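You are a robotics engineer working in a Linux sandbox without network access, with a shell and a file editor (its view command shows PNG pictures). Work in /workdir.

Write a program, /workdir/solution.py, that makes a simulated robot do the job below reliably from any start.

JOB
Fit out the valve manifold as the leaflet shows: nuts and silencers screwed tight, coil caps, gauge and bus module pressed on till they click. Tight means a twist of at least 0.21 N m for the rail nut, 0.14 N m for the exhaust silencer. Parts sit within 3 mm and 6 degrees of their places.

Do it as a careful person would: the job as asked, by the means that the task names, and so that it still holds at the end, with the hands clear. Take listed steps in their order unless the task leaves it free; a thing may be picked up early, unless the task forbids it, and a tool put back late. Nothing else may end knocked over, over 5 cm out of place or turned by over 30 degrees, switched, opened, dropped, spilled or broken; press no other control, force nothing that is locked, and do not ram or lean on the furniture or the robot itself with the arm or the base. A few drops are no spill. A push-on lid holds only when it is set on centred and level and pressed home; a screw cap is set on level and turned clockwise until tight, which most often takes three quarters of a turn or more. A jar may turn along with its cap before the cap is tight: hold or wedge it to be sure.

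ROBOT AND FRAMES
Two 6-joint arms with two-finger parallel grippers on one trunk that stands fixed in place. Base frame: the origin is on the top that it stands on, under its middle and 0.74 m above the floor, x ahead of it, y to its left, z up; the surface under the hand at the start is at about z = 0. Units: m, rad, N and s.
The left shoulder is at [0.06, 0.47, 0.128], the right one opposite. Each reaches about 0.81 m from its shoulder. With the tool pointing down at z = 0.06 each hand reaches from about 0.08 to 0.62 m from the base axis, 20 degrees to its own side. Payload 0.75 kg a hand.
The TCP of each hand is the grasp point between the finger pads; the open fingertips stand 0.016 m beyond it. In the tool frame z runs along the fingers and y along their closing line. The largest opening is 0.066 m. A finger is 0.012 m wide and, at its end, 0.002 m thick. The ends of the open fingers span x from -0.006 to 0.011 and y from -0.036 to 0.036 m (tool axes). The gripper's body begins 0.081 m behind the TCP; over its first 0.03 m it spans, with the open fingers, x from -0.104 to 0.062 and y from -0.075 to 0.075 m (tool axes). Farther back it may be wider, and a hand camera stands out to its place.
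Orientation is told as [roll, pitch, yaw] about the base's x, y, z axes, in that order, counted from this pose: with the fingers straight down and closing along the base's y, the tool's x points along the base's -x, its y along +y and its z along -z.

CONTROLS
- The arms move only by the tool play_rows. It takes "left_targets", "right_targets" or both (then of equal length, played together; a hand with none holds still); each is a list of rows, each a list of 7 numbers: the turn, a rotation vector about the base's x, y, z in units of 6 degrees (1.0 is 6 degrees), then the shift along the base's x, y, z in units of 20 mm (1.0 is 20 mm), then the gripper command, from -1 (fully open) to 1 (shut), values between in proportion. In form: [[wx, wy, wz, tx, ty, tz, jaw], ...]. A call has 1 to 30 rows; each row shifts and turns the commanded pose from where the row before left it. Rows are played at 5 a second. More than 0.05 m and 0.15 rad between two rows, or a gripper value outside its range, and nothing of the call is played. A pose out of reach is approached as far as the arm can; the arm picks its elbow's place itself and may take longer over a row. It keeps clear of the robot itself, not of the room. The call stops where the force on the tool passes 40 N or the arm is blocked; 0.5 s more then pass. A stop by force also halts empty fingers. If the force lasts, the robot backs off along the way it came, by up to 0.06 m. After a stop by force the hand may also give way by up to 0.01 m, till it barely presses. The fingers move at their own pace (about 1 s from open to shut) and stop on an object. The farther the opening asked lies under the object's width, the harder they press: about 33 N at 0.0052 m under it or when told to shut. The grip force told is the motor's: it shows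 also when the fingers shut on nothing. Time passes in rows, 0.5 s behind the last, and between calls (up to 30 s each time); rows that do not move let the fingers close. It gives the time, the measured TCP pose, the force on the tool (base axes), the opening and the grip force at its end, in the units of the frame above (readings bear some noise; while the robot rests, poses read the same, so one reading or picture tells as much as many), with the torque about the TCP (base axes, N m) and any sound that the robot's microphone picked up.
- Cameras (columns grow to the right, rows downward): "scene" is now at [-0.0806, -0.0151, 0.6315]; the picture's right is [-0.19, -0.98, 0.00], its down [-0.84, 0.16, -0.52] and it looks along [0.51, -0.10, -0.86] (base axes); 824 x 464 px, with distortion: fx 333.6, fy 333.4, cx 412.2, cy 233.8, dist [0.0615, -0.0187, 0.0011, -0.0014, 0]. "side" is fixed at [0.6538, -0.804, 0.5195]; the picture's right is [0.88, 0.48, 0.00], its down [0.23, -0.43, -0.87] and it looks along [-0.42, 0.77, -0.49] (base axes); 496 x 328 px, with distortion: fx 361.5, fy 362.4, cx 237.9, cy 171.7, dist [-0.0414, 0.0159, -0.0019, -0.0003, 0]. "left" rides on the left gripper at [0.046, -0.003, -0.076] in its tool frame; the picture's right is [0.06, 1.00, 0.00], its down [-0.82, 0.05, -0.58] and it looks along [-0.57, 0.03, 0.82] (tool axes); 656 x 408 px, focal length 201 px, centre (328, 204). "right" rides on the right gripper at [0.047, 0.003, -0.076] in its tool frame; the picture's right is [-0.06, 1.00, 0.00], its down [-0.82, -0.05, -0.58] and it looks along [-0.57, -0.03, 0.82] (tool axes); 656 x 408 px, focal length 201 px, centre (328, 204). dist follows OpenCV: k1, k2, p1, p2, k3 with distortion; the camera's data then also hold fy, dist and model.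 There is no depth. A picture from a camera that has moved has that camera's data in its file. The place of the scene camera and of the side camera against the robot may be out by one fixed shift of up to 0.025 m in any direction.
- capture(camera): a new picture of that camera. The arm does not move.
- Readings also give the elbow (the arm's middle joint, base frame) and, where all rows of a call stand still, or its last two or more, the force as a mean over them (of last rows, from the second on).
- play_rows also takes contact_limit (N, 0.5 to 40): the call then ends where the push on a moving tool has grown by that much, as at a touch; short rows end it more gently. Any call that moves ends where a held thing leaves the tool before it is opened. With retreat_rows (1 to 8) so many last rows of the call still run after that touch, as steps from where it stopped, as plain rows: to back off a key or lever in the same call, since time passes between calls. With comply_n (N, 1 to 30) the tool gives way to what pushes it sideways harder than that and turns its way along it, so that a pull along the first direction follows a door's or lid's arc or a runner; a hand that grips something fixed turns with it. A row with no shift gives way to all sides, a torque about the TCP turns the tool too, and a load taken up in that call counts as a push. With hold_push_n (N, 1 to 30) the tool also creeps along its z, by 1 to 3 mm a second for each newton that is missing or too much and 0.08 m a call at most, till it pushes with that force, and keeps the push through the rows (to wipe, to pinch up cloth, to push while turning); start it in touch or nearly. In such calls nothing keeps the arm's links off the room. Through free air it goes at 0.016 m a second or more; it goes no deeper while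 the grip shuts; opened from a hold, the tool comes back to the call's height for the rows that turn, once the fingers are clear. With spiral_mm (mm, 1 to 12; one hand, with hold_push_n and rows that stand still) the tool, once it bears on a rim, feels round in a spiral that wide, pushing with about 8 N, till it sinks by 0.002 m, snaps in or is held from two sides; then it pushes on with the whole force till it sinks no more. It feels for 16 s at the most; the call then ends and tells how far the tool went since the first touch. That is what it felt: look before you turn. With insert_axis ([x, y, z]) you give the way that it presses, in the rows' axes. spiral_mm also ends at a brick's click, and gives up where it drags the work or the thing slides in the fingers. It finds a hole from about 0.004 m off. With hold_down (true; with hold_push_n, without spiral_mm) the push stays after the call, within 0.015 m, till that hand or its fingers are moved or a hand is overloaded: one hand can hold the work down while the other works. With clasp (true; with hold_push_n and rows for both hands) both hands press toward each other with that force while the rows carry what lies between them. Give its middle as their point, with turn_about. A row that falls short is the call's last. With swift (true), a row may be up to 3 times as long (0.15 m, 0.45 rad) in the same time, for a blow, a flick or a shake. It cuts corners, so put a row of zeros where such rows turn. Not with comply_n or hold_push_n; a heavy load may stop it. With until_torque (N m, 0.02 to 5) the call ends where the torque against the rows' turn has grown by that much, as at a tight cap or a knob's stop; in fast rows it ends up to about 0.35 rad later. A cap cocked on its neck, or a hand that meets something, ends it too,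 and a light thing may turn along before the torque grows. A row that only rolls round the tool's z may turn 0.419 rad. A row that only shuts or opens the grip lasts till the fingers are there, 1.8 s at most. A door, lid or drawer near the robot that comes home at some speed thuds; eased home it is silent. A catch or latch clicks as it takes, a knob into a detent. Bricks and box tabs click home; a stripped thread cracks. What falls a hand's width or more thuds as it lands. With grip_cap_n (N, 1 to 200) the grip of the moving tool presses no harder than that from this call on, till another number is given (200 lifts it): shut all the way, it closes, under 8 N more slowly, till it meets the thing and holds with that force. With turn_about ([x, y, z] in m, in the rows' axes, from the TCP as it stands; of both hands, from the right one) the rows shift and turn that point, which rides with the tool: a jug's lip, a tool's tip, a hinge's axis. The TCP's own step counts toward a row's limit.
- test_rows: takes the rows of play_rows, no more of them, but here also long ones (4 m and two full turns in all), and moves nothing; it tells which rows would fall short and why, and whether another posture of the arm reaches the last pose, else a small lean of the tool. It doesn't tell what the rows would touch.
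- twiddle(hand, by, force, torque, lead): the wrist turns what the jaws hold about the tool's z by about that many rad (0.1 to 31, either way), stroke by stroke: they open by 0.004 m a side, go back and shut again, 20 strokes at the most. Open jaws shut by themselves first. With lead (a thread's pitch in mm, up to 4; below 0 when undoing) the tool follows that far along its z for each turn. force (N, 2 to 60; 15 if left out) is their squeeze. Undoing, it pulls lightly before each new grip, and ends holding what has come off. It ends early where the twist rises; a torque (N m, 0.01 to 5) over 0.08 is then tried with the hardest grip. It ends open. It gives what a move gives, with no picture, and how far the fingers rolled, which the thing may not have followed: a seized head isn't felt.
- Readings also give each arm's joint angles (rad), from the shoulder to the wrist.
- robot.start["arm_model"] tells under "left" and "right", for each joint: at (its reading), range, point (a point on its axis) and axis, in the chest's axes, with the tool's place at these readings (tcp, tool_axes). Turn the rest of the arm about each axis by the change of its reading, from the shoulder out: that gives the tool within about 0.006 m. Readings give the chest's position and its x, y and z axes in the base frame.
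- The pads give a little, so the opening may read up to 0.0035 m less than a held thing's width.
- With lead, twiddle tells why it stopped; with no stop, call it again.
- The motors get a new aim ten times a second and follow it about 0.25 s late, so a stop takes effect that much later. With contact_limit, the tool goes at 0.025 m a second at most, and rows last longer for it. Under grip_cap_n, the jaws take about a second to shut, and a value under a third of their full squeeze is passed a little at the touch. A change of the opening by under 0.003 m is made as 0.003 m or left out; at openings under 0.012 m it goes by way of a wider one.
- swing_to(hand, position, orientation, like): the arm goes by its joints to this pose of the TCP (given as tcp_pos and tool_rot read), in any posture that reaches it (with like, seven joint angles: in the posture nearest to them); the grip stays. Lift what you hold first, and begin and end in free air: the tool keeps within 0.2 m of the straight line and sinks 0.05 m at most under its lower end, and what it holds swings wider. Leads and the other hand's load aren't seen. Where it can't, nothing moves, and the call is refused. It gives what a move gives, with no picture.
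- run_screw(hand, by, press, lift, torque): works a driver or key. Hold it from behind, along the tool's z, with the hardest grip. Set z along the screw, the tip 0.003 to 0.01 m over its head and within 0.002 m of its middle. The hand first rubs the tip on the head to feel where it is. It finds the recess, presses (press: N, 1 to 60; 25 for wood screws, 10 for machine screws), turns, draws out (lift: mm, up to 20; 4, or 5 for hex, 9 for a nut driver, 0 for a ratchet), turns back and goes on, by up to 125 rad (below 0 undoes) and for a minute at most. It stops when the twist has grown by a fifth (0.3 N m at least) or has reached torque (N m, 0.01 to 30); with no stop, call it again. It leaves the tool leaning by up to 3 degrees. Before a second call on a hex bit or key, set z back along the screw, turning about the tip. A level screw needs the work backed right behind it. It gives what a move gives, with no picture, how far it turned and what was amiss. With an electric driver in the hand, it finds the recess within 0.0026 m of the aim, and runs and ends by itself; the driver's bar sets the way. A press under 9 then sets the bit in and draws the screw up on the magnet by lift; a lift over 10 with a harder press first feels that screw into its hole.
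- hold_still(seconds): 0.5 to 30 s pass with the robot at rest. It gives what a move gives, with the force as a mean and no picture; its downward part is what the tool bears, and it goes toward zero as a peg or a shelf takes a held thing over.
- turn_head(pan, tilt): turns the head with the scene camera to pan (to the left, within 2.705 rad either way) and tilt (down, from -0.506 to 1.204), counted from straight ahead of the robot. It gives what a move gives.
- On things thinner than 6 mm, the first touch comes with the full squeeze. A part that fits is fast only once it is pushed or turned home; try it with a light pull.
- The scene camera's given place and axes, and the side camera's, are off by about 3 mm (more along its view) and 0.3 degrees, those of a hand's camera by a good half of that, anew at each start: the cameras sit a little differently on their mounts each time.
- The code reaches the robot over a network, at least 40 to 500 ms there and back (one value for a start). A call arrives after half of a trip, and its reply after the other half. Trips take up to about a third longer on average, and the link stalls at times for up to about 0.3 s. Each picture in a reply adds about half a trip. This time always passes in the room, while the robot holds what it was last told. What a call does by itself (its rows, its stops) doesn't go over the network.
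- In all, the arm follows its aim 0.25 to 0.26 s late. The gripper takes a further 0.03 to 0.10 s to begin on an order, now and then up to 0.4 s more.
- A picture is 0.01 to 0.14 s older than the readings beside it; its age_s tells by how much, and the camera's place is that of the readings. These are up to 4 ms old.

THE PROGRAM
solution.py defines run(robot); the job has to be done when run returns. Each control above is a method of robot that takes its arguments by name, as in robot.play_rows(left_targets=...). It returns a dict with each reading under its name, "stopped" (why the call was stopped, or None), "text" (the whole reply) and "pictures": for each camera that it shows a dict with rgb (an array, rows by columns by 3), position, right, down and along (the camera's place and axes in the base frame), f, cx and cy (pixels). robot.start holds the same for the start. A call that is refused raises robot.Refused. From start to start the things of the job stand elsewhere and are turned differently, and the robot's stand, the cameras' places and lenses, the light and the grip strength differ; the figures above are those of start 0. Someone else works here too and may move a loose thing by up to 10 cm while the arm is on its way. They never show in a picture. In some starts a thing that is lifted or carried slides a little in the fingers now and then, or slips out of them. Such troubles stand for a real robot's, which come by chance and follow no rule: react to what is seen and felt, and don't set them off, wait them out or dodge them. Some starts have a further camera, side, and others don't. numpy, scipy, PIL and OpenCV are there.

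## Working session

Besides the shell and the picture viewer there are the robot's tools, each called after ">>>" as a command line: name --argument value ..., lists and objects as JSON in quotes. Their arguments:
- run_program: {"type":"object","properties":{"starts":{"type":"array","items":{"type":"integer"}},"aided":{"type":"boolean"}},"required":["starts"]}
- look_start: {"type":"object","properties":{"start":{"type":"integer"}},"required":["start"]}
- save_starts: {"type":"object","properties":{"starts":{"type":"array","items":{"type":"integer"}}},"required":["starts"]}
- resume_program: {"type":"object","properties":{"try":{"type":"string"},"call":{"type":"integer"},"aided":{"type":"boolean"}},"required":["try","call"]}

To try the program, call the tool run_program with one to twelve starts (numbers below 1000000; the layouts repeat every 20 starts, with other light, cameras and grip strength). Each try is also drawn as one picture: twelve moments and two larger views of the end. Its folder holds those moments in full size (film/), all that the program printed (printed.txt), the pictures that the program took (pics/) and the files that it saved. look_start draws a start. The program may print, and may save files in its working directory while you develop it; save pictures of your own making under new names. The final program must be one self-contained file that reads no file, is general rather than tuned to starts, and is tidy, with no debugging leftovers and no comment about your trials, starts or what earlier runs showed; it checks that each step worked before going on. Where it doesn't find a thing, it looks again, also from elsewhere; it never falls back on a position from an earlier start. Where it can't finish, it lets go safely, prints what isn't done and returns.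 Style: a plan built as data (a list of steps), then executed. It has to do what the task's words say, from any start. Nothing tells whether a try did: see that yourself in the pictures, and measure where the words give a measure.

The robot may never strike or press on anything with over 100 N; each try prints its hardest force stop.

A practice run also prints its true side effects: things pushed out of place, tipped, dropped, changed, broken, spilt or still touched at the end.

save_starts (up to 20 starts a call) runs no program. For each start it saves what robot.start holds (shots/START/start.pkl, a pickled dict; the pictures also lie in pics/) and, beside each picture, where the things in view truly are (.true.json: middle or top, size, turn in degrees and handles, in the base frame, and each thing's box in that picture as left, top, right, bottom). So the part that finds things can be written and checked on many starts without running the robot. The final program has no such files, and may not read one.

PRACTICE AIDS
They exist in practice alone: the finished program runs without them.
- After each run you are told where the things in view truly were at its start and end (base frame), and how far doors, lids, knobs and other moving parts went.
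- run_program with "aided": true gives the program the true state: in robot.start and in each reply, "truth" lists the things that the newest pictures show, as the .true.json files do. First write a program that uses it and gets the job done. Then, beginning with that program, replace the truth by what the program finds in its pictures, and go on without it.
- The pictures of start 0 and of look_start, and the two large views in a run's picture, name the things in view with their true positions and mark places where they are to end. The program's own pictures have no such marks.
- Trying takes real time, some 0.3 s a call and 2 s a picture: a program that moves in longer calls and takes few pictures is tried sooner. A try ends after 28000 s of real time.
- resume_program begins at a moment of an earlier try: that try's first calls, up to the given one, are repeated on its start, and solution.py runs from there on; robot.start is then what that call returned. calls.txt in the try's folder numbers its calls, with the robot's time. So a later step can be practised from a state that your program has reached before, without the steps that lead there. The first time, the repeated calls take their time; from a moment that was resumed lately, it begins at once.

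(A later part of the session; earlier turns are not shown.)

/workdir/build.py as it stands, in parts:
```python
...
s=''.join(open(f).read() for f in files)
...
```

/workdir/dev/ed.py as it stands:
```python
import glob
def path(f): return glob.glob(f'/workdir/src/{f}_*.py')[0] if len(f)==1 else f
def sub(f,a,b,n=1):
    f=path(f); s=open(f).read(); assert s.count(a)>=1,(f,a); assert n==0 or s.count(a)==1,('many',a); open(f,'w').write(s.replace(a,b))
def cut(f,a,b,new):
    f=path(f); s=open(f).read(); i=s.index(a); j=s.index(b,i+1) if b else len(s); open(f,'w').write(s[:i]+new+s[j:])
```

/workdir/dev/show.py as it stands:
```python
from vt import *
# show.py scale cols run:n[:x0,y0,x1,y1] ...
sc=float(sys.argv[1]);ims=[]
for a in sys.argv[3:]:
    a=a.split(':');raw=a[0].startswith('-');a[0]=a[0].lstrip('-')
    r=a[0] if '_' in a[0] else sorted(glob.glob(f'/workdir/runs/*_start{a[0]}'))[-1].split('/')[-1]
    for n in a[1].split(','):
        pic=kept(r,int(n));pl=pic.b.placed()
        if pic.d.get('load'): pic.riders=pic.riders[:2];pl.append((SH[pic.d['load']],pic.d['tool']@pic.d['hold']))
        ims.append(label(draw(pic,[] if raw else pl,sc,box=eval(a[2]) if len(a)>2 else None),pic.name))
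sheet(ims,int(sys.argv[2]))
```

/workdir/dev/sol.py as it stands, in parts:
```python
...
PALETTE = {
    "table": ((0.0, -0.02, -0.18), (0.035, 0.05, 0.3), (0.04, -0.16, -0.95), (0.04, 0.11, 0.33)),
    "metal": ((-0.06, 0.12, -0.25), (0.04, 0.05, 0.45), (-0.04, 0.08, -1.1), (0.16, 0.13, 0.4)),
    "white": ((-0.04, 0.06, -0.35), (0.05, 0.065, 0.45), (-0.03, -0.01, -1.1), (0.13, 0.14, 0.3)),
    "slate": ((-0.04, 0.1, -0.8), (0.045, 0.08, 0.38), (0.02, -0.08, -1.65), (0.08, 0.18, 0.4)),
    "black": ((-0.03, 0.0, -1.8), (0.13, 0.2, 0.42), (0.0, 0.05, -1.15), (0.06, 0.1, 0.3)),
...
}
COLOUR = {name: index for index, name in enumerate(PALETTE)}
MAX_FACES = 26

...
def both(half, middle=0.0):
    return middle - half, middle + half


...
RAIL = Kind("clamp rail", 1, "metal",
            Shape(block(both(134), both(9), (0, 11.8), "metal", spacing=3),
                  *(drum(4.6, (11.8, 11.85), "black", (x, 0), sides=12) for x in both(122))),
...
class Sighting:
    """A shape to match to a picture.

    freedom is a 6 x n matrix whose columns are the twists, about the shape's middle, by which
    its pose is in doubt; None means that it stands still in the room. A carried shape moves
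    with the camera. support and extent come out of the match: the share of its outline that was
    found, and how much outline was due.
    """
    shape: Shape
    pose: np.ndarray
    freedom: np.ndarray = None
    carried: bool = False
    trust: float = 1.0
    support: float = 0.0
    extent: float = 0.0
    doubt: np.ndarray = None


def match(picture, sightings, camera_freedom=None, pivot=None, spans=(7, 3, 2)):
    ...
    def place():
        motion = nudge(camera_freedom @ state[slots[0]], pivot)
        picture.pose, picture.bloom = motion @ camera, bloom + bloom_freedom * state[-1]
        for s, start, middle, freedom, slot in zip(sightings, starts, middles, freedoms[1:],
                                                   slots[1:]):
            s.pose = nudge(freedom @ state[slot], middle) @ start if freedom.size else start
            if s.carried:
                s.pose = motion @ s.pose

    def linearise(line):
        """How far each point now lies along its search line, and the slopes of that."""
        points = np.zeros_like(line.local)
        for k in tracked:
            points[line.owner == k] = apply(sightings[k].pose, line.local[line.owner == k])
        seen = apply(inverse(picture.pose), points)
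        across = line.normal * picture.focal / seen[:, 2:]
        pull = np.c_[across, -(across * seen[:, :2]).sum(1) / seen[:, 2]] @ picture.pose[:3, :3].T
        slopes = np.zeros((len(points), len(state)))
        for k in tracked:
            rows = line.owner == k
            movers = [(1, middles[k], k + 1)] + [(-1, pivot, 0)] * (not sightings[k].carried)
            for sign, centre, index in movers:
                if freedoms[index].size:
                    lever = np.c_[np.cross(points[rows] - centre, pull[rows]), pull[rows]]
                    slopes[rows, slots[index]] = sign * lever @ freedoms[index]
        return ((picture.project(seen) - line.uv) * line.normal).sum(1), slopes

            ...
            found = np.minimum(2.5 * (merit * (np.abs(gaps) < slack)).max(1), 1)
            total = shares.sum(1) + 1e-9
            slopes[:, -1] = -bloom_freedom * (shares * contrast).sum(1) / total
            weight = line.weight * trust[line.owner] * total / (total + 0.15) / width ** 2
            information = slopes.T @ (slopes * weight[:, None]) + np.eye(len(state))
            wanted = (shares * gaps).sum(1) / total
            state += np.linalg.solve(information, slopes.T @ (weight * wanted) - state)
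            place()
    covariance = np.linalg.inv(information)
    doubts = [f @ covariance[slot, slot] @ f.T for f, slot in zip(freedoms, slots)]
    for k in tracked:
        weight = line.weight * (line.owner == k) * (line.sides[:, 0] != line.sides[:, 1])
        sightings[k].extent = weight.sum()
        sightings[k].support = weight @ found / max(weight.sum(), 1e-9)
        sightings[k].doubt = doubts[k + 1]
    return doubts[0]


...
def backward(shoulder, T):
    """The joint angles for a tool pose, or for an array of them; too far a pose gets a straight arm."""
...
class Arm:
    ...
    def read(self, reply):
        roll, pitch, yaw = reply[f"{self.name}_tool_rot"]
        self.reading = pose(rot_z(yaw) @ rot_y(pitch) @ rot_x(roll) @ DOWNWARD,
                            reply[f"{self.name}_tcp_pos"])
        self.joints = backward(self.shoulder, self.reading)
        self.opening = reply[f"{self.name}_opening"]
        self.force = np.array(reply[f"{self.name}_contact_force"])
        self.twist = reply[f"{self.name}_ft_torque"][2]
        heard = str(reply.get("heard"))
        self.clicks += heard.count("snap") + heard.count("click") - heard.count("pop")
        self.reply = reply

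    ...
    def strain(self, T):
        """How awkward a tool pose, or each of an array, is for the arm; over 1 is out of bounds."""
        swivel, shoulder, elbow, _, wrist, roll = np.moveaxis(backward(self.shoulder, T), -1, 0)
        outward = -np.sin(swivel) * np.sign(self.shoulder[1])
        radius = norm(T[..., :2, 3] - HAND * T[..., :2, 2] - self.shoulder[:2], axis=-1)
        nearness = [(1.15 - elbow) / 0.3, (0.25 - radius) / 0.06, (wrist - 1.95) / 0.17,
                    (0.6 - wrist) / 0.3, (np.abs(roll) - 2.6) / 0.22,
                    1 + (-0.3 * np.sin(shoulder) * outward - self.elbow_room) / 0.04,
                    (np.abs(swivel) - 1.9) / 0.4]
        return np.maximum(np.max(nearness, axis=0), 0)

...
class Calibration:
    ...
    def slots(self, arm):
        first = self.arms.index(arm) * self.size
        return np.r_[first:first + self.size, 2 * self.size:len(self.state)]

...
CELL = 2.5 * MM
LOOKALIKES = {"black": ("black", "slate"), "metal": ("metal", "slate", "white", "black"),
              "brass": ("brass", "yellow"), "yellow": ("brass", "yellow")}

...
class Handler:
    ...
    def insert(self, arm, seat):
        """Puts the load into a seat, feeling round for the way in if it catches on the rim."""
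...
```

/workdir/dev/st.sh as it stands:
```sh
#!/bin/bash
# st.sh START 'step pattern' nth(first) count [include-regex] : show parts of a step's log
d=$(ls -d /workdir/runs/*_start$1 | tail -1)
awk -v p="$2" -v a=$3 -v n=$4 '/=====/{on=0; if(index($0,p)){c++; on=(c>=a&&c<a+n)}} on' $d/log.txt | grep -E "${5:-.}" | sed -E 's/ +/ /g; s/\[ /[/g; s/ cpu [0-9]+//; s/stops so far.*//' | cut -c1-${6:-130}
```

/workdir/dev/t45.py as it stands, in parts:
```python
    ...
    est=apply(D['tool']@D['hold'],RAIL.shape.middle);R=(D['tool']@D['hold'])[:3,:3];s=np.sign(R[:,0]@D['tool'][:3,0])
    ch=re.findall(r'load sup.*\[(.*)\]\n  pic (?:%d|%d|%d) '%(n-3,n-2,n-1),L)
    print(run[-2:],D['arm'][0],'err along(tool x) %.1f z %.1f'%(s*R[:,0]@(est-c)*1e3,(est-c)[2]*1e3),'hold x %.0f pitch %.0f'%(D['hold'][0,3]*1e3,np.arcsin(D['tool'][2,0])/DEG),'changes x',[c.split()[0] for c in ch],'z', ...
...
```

View /workdir/v/a.png

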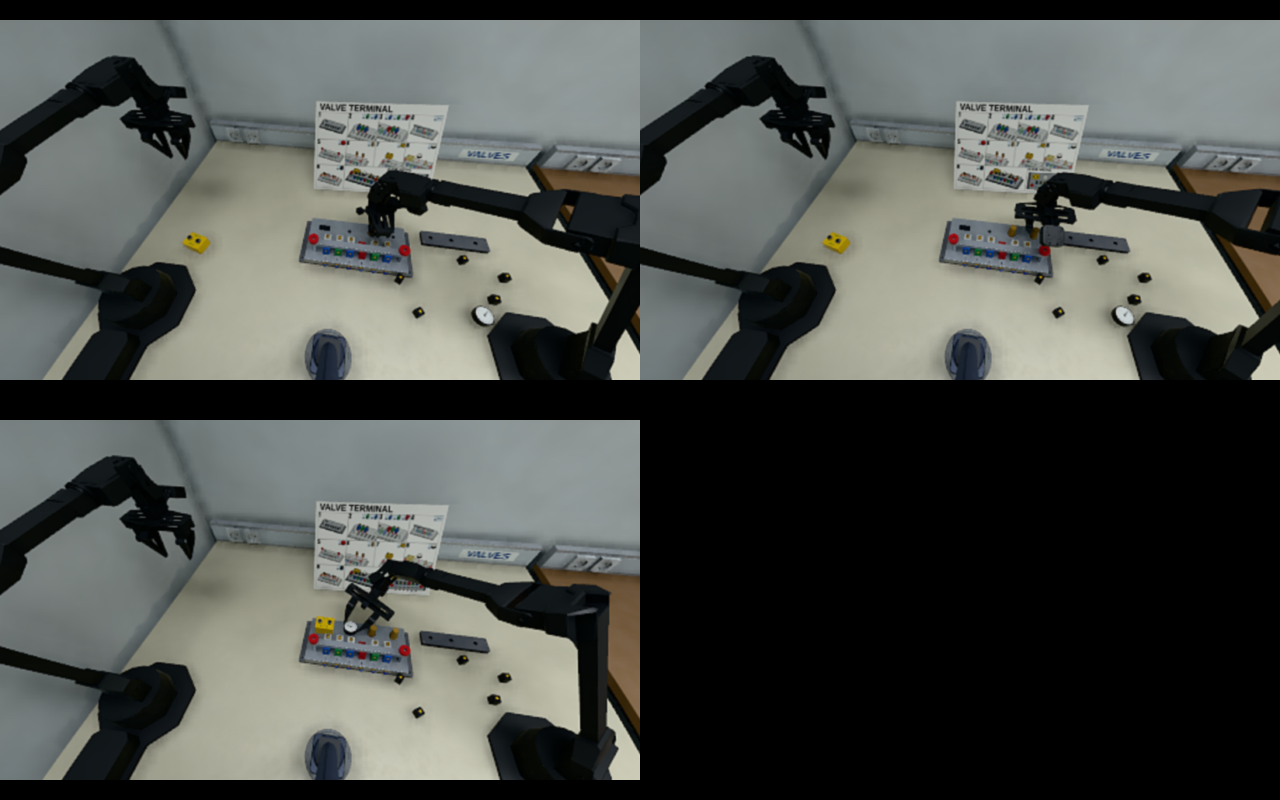

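```bash
cd /workdir && cat runs/021_*/log.txt | grep -E "^  lowered" | sed -E 's/ r\[.*//' | sort | uniq -c; for d in runs/021_*; do echo "$d: $(grep 'lowered clamp' $d/log.txt | sed -E 's/.*rail //; s/ +/ /g; s/\(\[.*//' | tr '\n' ';')"; done; cat runs/021_*/log.txt | grep TROUBLE | sort | uniq -c | sort -rn
```

```text
      3   lowered blanking plate False
     12   lowered blanking plate True
      4   lowered blue valve False
     36   lowered blue valve True
      4   lowered bus module False
     11   lowered bus module True
     23   lowered clamp rail False
     12   lowered clamp rail True
     26   lowered coil cap False
     56   lowered coil cap True
      2   lowered exhaust silencer False
     24   lowered exhaust silencer True
      5   lowered gauge False
     12   lowered gauge True
      3   lowered green valve False
     24   lowered green valve True
     24   lowered rail nut True
runs/021_start27: True r[-0.2 0.4 -0.1] t[-1.4 0.4 -0.5] ;
runs/021_start29: False r[0. 0.4 0.1] t[-0.7 0.2 22.6] ;False r[0.2 0.5 0.1] t[-1.7 0.2 22.5] ;False r[ 0.1 1.1 -0. ] t[-2.6 -1.1 10.7] ;False r[ 0.3 0.7 -0.1] t[-2.3 0. 20.9] ;False r[ 0.5 11.9 0. ] t[-9.7 -1. 20.2] ;False r[0.2 0.3 0.2] t[ 55.7 -23.7 -7.7] ;False r[-0.2 -0. 0.3] t[ 66.6 -30.6 -19.8] ;False r[ 0.2 -0.8 -0.1] t[ 66.6 -33.7 -26.8] ;False r[ 0.1 -0. 0.3] t[ 51.4 -25.7 -13.8] ;False r[0.4 1.2 1.4] t[ 57.1 -30. -19.9] ;False r[-0.6 6.2 0. ] t[-3.1 -0.6 9.1] ;False r[-0. 9.9 -0.1] t[-10.3 -0.5 10.8] ;False r[-0.2 9.8 0.3] t[-9.8 0.4 10.4] ;False r[-0.3 0.1 -0. ] t[ 0.2 0.3 22.7] ;False r[ 0.4 -0.4 0.3] t[ 4.7 -0.5 -1.9] ;True r[-0.1 0. 0.1] t[ 0.5 -0.1 -1.4] ;
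runs/021_start30: True r[-0.1 0.3 -0. ] t[-1.6 0.2 -0.6] ;
runs/021_start33: True r[-0.1 -0. 0.1] t[ 0.6 0.2 -0.3] ;
runs/021_start34: True r[-0. 0.3 -0. ] t[-1.3 0.7 -1. ] ;
runs/021_start36: True r[ 0. -0. 0.] t[ 0.3 0.4 -0.4] ;
runs/021_start37: False r[ 0.2 -0.5 0. ] t[ 1.9 -0.2 22.1] ;False r[-0.1 -0.3 -0. ] t[ 0.3 0.1 23.3] ;True r[ 0.5 -1.8 0.1] t[ 3. 0.7 -0.6] ;
runs/021_start39: False r[ 0.3 -0.4 0.1] t[ 0.6 0.5 22.9] ;False r[ 0.1 -0.4 0. ] t[ 0.6 0.4 23. ] ;True r[ 0.1 -0.3 0.2] t[ 2.9 0.2 -1.1] ;
runs/021_start55: False r[ 0.1 0. -0.3] t[ 0.3 -0.4 23.6] ;False r[0.2 0. 0. ] t[ 0.7 -0.3 23.6] ;False r[-0.1 -0.1 0. ] t[-3.6 0.2 -0.4] ;False r[-0. 0.2 0.2] t[ 0.3 -1.2 23.6] ;True r[ 0. 0. -0.] t[-2.9 0.3 -0.7] ;
runs/021_start81: True r[-0.1 0. -0. ] t[ 0.4 0.2 -1.4] ;
runs/021_start92: True r[-0. 0.2 -0. ] t[-0.3 -0.2 -0.8] ;
runs/021_start98: True r[-0.1 -0.4 0. ] t[ 0.6 0.2 -0.1] ;
      4 TROUBLE the green valve slipped out of the fingers
      3 TROUBLE the blue valve is not where it was
      2 TROUBLE the left arm was stopped on its way
      2 TROUBLE the exhaust silencer slipped out of the fingers
      2 TROUBLE the clamp rail slipped out of the fingers
      2 TROUBLE the blue valve slipped out of the fingers
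      2 TROUBLE no clamp rail was found that can be gripped
      1 TROUBLE the green valve is not where it was
      1 TROUBLE the green valve can't be gripped as planned
      1 TROUBLE the gauge is not where it was
      1 TROUBLE the clamp rail does not sit right on the studs
      1 TROUBLE the clamp rail does not go into the studs
      1 TROUBLE the blanking plate is not where it was
      1 TROUBLE the blanking plate does not sit right on station 4
```

```bash
cd /workdir && for s in 27 29 30 33 34 36 37 39 55 81 92 98; do echo "== $s"; dev/st.sh $s 'set on clamp' 1 1 'check clamp|pick miss|load sup|lowered|TROUBLE' 110 | awk '/lowered/{c++} {if(c<1||/lowered.*True/)print}' | sed -E 's/\(\[.*//; s/ load sup//; s/change//; s/lowered clamp rail//' | tail -7 | grep -v "pick miss" | tr '\n' '|' ; echo; done
```

```text
== 27
 check clamp rail 0.96 d=0.15 [463.6 48.5 -1.8] moved [-0.5 -1.1 -1. ] lean 0| 0.92>0.92 ext 100  [0. -0.4 0.2] [-0.8 0. -1.2]| 0.95>0.95 ext 98  [-0.1 0.2 -0.1] [-0.3 -0. -0.4]| 0.95>0.95 ext 99  [-0. 0.1 -0. ] [-0.1 0. -0.1]| 0.93>0.93 ext 113  [-0. 0. -0.] [0. 0. 0.]|  True r[-0.2 0.4 -0.1] t[-1.4 0.4 -0.5] |
== 29
 check clamp rail 0.95 d=0.17 [486.2 -121.6 -0.9] moved [0.4 3.1 -0.7] lean 0|TROUBLE the clamp rail slipped out of the fingers|
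== 30
 check clamp rail 0.96 d=0.15 [424.7 42.7 -1.7] moved [0.2 -2. -0.9] lean 0|TROUBLE the clamp rail slipped out of the fingers|
== 33
 check clamp rail 0.98 d=0.15 [442.8 -60.9 -1.7] moved [-0.2 1.6 -1.3] lean 0| 0.97>0.97 ext 102  [0.1 -0.6 0. ] [-0.3 0. -1.3]| 0.97>0.97 ext 102  [0. 0.2 -0. ] [-0.1 0. -0.4]| 0.98>0.98 ext 100  [0. 0.1 0. ] [0. 0. -0.2]| 0.94>0.94 ext 117  [0. -0. -0.] [0. 0. 0.]|  True r[-0.1 -0. 0.1] t[0.6 0.2 -0.3] |
== 34
 check clamp rail 0.91 d=0.15 [454.9 36.8 -2. ] moved [-0.6 -2.1 -1.4] lean 0| 0.98>0.98 ext 94  [-0.1 -0.2 -0.3] [0.1 0.1 -0.7]| 0.98>0.98 ext 95  [-0.1 0.1 0.1] [0.1 -0. -0.2]| 1.00>1.00 ext 95  [-0. -0.1 0. ] [0.1 0. 0.1]| 0.97>0.97 ext 110  [-0. 0. -0.] [-0. 0. -0.]|  True r[-0. 0.3 -0. ] t[-1.3 0.7 -1. ] |
== 36
 check clamp rail 0.96 d=0.15 [415.4 -3.3 -2.2] moved [0.1 1.2 -0.7] lean 0| 0.97>0.97 ext 100  [-0. 0.1 -0.1] [-0.2 0. -0.3]| 0.94>0.94 ext 101  [0. 0.1 0. ] [0. 0. -0.2]| 0.97>0.97 ext 98  [-0. -0. -0.] [-0.1 -0. 0.1]| 0.90>0.90 ext 112  [0. 0. 0.] [0. 0. 0.]|  True r[0. -0. 0.] t[0.3 0.4 -0.4] |
== 37
 check clamp rail 0.93 d=0.15 [382.3 154.1 -1.9] moved [0.1 -1.4 -0.8] lean 0| 0.99>0.99 ext 100  [0.1 0. -0.1] [0.1 0. 0.3]| 0.93>0.93 ext 110  [0.1 -0. 0. ] [-0. 0. 0.1]| 0.98>0.98 ext 101  [0. 0. -0.] [-0.1 0. -0. ]| 0.88>0.88 ext 109  [-0. -0. 0.] [-0. 0. -0.]|  True r[0.5 -1.8 0.1] t[3. 0.7 -0.6] |
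== 39
 check clamp rail 0.88 d=0.15 [126.9 -15.6 -1.8] moved [0.2 -0.8 -0.4] lean 0| 0.94>0.94 ext 110  [-0.1 -0.9 -0.2] [0.6 0.1 -1.6]| 0.97>0.97 ext 112  [0.1 0.2 0. ] [0.4 -0.1 -0.6]| 0.98>0.98 ext 118  [0. 0.2 0. ] [0. -0. -0.3]| 0.89>0.89 ext 133  [-0. -0. -0.] [-0. 0. 0.]|  True r[0.1 -0.3 0.2] t[2.9 0.2 -1.1] |
== 55
 check clamp rail 0.98 d=0.15 [455.6 -405.9 -1.1] moved [-0. 1. -0.7] lean 0| 1.00>1.00 ext 123  [0.1 -0.8 -0.3] [-0.3 -0. -1. ]| 0.96>0.96 ext 127  [0. 0.3 0. ] [-0.3 -0. -0.5]| 0.97>0.97 ext 134  [0. 0.1 0. ] [-0. -0. -0.1]| 0.92>0.92 ext 134  [-0. 0. -0.] [0. 0. 0.]|  True r[0. 0. -0.] t[-2.9 0.3 -0.7] |
== 81
 check clamp rail 0.94 d=0.17 [438.2 13.4 -0.3] moved [-1.5 -0. -0.7] lean 0| 0.97>0.97 ext 111  [0. -0.4 0. ] [-0.4 0. -0.3]| 0.98>0.98 ext 107  [-0. 0. -0.] [-0.2 -0. 0. ]| 0.98>0.98 ext 107  [0. 0.1 0. ] [-0.3 0. -0. ]| 0.95>0.95 ext 134  [-0. -0. 0.] [-0. 0. 0.]|  True r[-0.1 0. -0. ] t[0.4 0.2 -1.4] |
== 92
 check clamp rail 0.91 d=0.15 [465.9 31.2 -1.1] moved [0.3 -0.9 -0.3] lean 0| 0.95>0.95 ext 101  [-0.1 -1. -0.2] [-0.6 0.3 -2. ]| 0.94>0.94 ext 99  [-0.2 0.2 -0. ] [0.2 -0. -0.6]| 0.94>0.94 ext 100  [-0. 0. 0.] [0.1 0. -0.1]| 0.95>0.95 ext 119  [-0. -0. -0.] [-0. -0. -0.]|  True r[-0. 0.2 -0. ] t[-0.3 -0.2 -0.8] |
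== 98
 check clamp rail 0.98 d=0.16 [488.1 -41.2 -2. ] moved [-0.6 0.8 -1. ] lean 0| 0.99>0.99 ext 100  [0. 0. 0.1] [-0.8 0.1 -1.3]| 0.99>0.99 ext 99  [-0. 0.1 0. ] [-0.1 0. -0.1]| 1.00>1.00 ext 98  [-0.1 0.1 -0. ] [-0.1 0. -0. ]| 0.96>0.96 ext 116  [-0. -0. 0.] [0. 0. -0.]|  True r[-0.1 -0.4 0. ] t[0.6 0.2 -0.1] |
```

```bash
cd /workdir && dev/st.sh 29 'set on clamp' 1 4 'pic|clamp|TROUBLE' 120 | tr '\n' '|' | cut -c1-2500; echo; dev/st.sh 30 'set on clamp' 1 2 'pic|clamp|TROUBLE' 120 | tr '\n' '|' | cut -c1-900
```

```text
===== set on clamp rail (the studs)| pic 62| check clamp rail 0.95 d=0.17 [486.2 -121.6 -0.9] moved [0.4 3.1 -0.7] lean 0| pick miss [0.5 0.2 -0.3] cost 2.9|TROUBLE the clamp rail slipped out of the fingers|===== set on clamp rail (the studs)| pic 63| locate clamp rail 0.10 r[0.2 -0.9 0.3] t[0.2 -0.3 -0.3] ([0.462, -0.098, 0.014], 68.0, 8, [0.0, 0.029])| pic 64| found clamp rail 0.63 [464.4 -102. 0.1] lean 0| pic 65| check clamp rail 0.70 d=0.17 [448. -123.7 8.8] moved [-16.4 -21.7 8.7] lean 90|TROUBLE no clamp rail was found that can be gripped|===== set on clamp rail (the studs)| pic 66| found clamp rail 0.78 [456.7 -101.5 8.5] lean 85|TROUBLE no clamp rail was found that can be gripped|===== set on clamp rail (the studs)| pic 67| found clamp rail 0.71 [461.2 -99.9 0.5] lean 1| pic 68| check clamp rail 0.75 d=0.15 [455.2 -107.3 1.4] moved [-6. -7.4 0.9] lean 0| pick miss [-0.6 -0.3 -1.1] cost 2.5| pic 69| pic 70| pic 71| pic 72| lowered clamp rail False r[0. 0.4 0.1] t[-0.7 0.2 22.6] ([0.302, 0.115, 0.092], 90.0, 0, [0.086, 0.098])| pic 73| pic 74| pic 75| pic 76| lowered clamp rail False r[0.2 0.5 0.1] t[-1.7 0.2 22.5] ([0.302, 0.116, 0.092], 90.0, 0, [0.085, 0.098])| pic 77| lowered clamp rail False r[0.1 1.1 -0. ] t[-2.6 -1.1 10.7] ([0.301, 0.116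, 0.081], 90.0, 6, [0.06, 0.101])| pic 78| pic 79| pic 80| pic 81| lowered clamp rail False r[0.3 0.7 -0.1] t[-2.3 0. 20.9] ([0.302, 0.116, 0.09], 90.0, 1, [0.081, 0.099])| pic 82| lowered clamp rail False r[0.5 11.9 0. ] t[-9.7 -1. 20.2] ([0.302, 0.116, 0.081], 90.0, 6, [0.06, 0.101])| pic 83| pic 84| pic 85| pic 86| lowered clamp rail False r[0.2 0.3 0.2] t[55.7 -23.7 -7.7] ([0.277, 0.057, 0.06], 90.0, 2, [0.05, 0.07])| pic 87| pic 88| pic 89| pic 90| lowered clamp rail False r[-0.2 -0. 0.3] t[66.6 -30.6 -19.8] ([0.271, 0.062, 0.048], 90.0, 1, [0.041, 0.056])| pic 91| lowered clamp rail False r[0.2 -0.8 -0.1] t[66.6 -33.7 -26.8] ([0.268, 0.063, 0.041], 90.0, 0, [0.035, 0.047])| pic 92| pic 93| pic 94| pic 95| lowered clamp rail False r[0.1 -0. 0.3] t[51.4 -25.7 -13.8] ([0.275, 0.079, 0.054], 90.0, 0, [0.048, 0.061])| pic 96| lowered clamp rail False r[0.4 1.2 1.4] t[57.1 -30. -19.9] ([0.271, 0.076, 0.049], 91.0, 1, [0.04, 0.058])|TROUBLE the clamp rail does not go into the studs|

===== set on clamp rail (the studs)| pic 80| check clamp rail 0.96 d=0.15 [424.7 42.7 -1.7] moved [0.2 -2. -0.9] lean 0| pick miss [0.5 -0.1 -0.9] cost 1.5|TROUBLE the clamp rail slipped out of the fingers|===== set on clamp rail (the studs)| pic 81| locate clamp rail 0.09 r[-0.3 -0.1 0.5] t[0.2 -0.6 -0. ] ([0.42, 0.047, 0.006], -85.0, 0, [0.0, 0.012])| pic 82| found clamp rail 0.80 [422.3 47. -0.6] lean 0| pic 83| check clamp rail 0.96 d=0.15 [422.3 45.8 -1.5] moved [0. -1.2 -0.9] lean 0| pick miss [0.3 0.6 -0.7] cost 1.5| pic 84| pic 85| pic 86| pic 87| lowered clamp rail True r[-0.1 0.3 -0. ] t[-1.6 0.2 -0.6] ([0.252, 0.001, 0.068], -90.0, 1, [0.062, 0.074])| pic 88| locate clamp rail 0.90 r[0.3 -0.1 0.1] t[0.3 -0.1 -1.1] ([0.252, 0.001, 0.068], -90.0, 0, [0.062, 0.074])|
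```

```bash
cd /workdir/dev && export OMP_NUM_THREADS=1 && python show.py 1 2 -29:63,64,72,77
```

```text
(no output)
```

View /workdir/v/a.png

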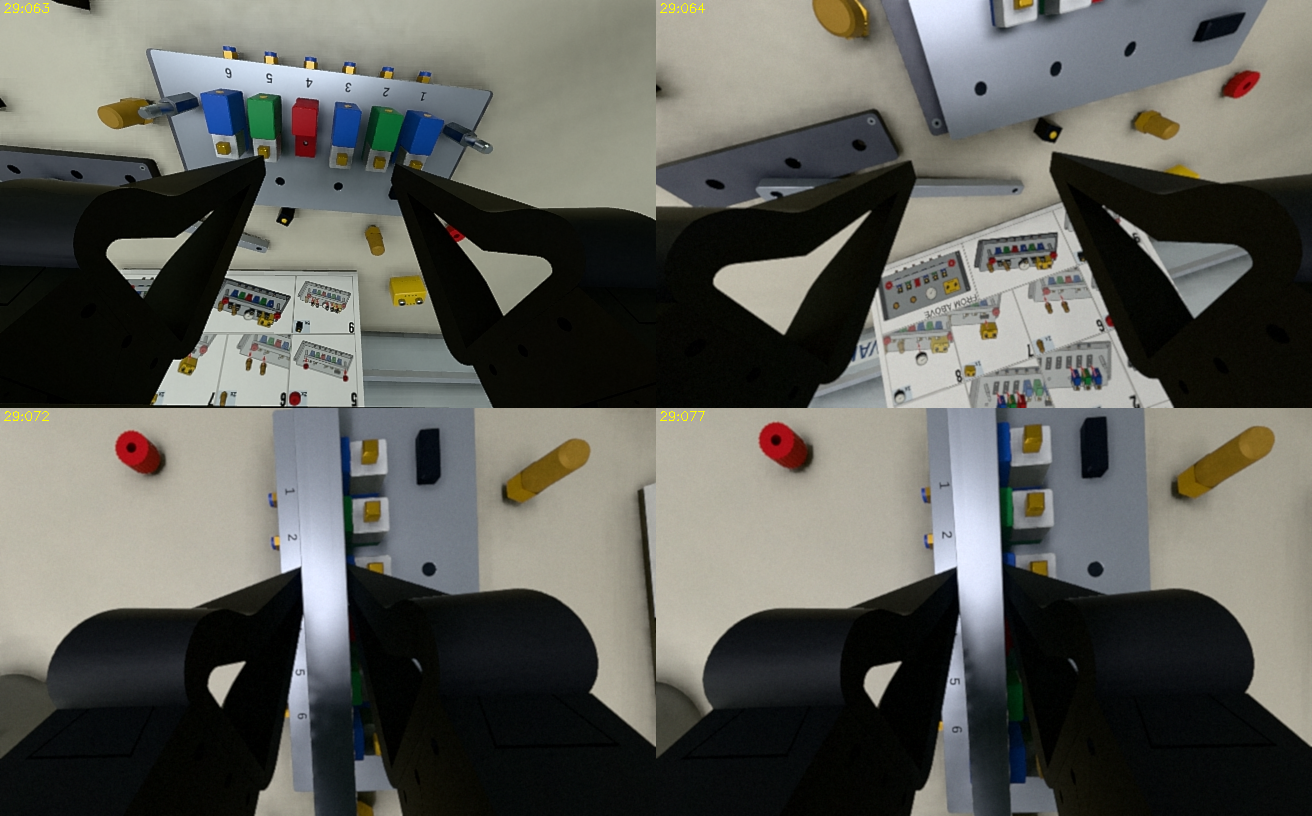

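```bash
cd /workdir && cat > /tmp/e1.py <<'E'
import sys; sys.path.insert(0,'dev')
from ed import *
# a
sub('e','swivel, shoulder, elbow, _, wrist, roll = np.moveaxis(backward(self.shoulder, T), -1, 0)','swivel, shoulder, elbow, fore, wrist, roll = np.moveaxis(backward(self.shoulder, T), -1, 0)')
sub('e','(np.abs(swivel) - 1.9) / 0.4]','(np.abs(swivel) - 1.9) / 0.4, (np.abs(fore) - 1.5) / 0.4]')
sub('e','''        self.force = np.array(reply[f"{self.name}_contact_force"])\n''','''        self.force = np.array(reply[f"{self.name}_contact_force"])  # DEV\n''')
sub('d','    doubt: np.ndarray = None\n','')
sub('d','''    doubts = [f @ covariance[slot, slot] @ f.T for f, slot in zip(freedoms, slots)]\n''','')
sub('d','''    covariance = np.linalg.inv(information)\n''','')
sub('d','''        sightings[k].doubt = doubts[k + 1]
    return doubts[0]''','''    return camera_freedom @ np.linalg.inv(information)[slots[0], slots[0]] @ camera_freedom.T''')
# carried is unused
sub('d','''None means that it stands still in the room. A carried shape moves
    with the camera. support and extent come out of the match: the share of its outline that was
    found, and how much outline was due.''','''None means that it stays as it is. support and extent come out of the
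    match: the share of its outline that was found, and how much outline was due.''')
sub('d','    carried: bool = False\n','')
sub('d','''            if s.carried:
                s.pose = motion @ s.pose
''','')
sub('d','''            movers = [(1, middles[k], k + 1)] + [(-1, pivot, 0)] * (not sightings[k].carried)
            for sign, centre, index in movers:''','''            for sign, centre, index in ((1, middles[k], k + 1), (-1, pivot, 0)):''')
sub('c','both(134), both(9), (0, 11.8), "metal"','both(134), both(8.9), (0, 11.8), "steel"')
sub('b','''}
COLOUR =''','''}
PALETTE["steel"] = PALETTE["metal"]
COLOUR =''')
sub('f','''LOOKALIKES = {"black": ("black", "slate"), "metal": ("metal", "slate", "white", "black"),
''','''GREYS = ("metal", "steel", "slate", "white", "black")
LOOKALIKES = {"black": ("black", "slate"), "metal": GREYS, "steel": GREYS,
''')
E
python /tmp/e1.py && grep -n "carried" src/*.py; cat build.py; cat dev/ev1.py | head -40; cat dev/t40.py | head -30
```

```text
import glob,sys,re
dev='final' not in sys.argv
files=sorted(glob.glob('/workdir/src/[a-y]_*.py'))
s=''.join(open(f).read() for f in files)
if dev:
    open('/workdir/dev/sol.py','w').write(s)
    for a in sys.argv[1:]: s+='\n\n'+open(a).read()
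    if len(sys.argv)>1: open('/workdir/solution.py','w').write(s)
else:
    s=''.join(l for l in s.splitlines(True) if not l.rstrip().endswith('# DEV'))
    open('/workdir/solution.py','w').write(s)
compile(s,'s','exec')
# near recognition of loose upright parts: true score vs fallen score
from vt import *
from multiprocessing import Pool
import os
def cases(f):
    d=pickle.load(open(f,'rb'));out=[]
    if 'tool' not in d or d['load']: return out
    pic=kept(f);b=pic.b;eye=pic.pose[:3,3]
    tr=[(t['name'],tpose(t)) for t in d['truth'] or [] if t['tilt']<3 and t['foot_top_z'][0]<.003]+[(p.kind.name,p.pose) for p in b.loose() if p.kind in(GAUGE,BUS_MODULE) and lean(p.pose)<.1 and abs(p.pose[2,3])<.005]
    for name,T in tr:
        k=KIND[name];T=T.copy();T[2,3]=b.manifold[2,3]
        if norm(T[:3,3]-eye)<.24 and exposure(pic,k.shape,T,others(pic,T))>.62: out.append((f,name,T))
    return out
def others(pic,T): return [x for i,x in enumerate(pic.b.placed()) if i<4 or norm((apply(x[1],x[0].middle)-T[:3,3])[:2])>.022]
def one(c):
    f,name,T=c;pic=kept(f);k=KIND[name];o=others(pic,T)
    u=identify(pic,k,T,o,False);v=identify(pic,k,T,o,True)
    return name,u[0],v[0],norm((u[1]-T)[:2,3]),pic.name,u[1],v[1]
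if __name__=='__main__':
  with Pool(2) as P:
    if not os.path.exists('near.pkl'):
        C=sum(P.map(cases,sorted(glob.glob('/workdir/runs/02[0]_*/k/*.pkl'))),[]);S=[]
        for k in KIND: c=[x for x in C if x[1]==k];S+=[c[i] for i in np.unique(np.linspace(0,len(c)-1,32).astype(int)) if c]
        pickle.dump(S,open('near.pkl','wb'))
    R=P.map(one,[c for c in pickle.load(open('near.pkl','rb')) if len(sys.argv)<2 or any(a in c[1] for a in sys.argv[1:])])
  pickle.dump(R,open('nearR.pkl','wb'))
  for k in KIND:
    r=[x for x in R if x[0]==k];a=np.array([x[1:4] for x in r])
    if r: print(k[-8:],len(r),'up',np.percentile(a[:,0],[0,10,50]),'margin',np.percentile(a[:,0]-a[:,1],[0,10,50]),'worst',[x[4] for x in sorted(r,key=lambda x:x[1])[:3]])
import re,glob,sys,numpy as np
np.set_printoptions(precision=1,suppress=True,linewidth=200)
rows=[]
for d in sorted(glob.glob('runs/%s_*'%sys.argv[1])):
    kind=None;k=0
    for l in open(d+'/log.txt'):
        if l.startswith('====='): kind=re.sub(r'===== (set|press) on | \(.*','',l.strip())
        if 'pick miss' in l: k=0
        m=re.match(r'  load sup (\S+)>(\S+) ext (\S+) change \[(.*?)\] \[(.*?)\]',l)
        if m: k+=1;rows.append([d[-2:],kind,k,float(m[1]),float(m[2]),float(m[3]),np.array(m[4].split()+m[5].split(),float)])
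        m=re.match(r'  pic (\d+)',l)
        if m and rows and len(rows[-1])==7: rows[-1].append(int(m[1]))
for kind in sorted({r[1] for r in rows}):
    for name,f in (('first',lambda k:k==1),('2-3',lambda k:k in(2,3))):
        R=[r for r in rows if r[1]==kind and f(r[2])];a=np.array([r[6] for r in R])
        if R: print(kind,name,len(R),'sup %.2f min %.2f'%(np.mean([r[4] for r in R]),min(r[4] for r in R)),'med',np.median(a,0),'sd',a.std(0))
for r in rows:
    if r[2]<=3 and r[1]!='coil cap' and (abs(r[6][1])>4 or np.abs(r[6][3:]).max()>3): print(*r)
```

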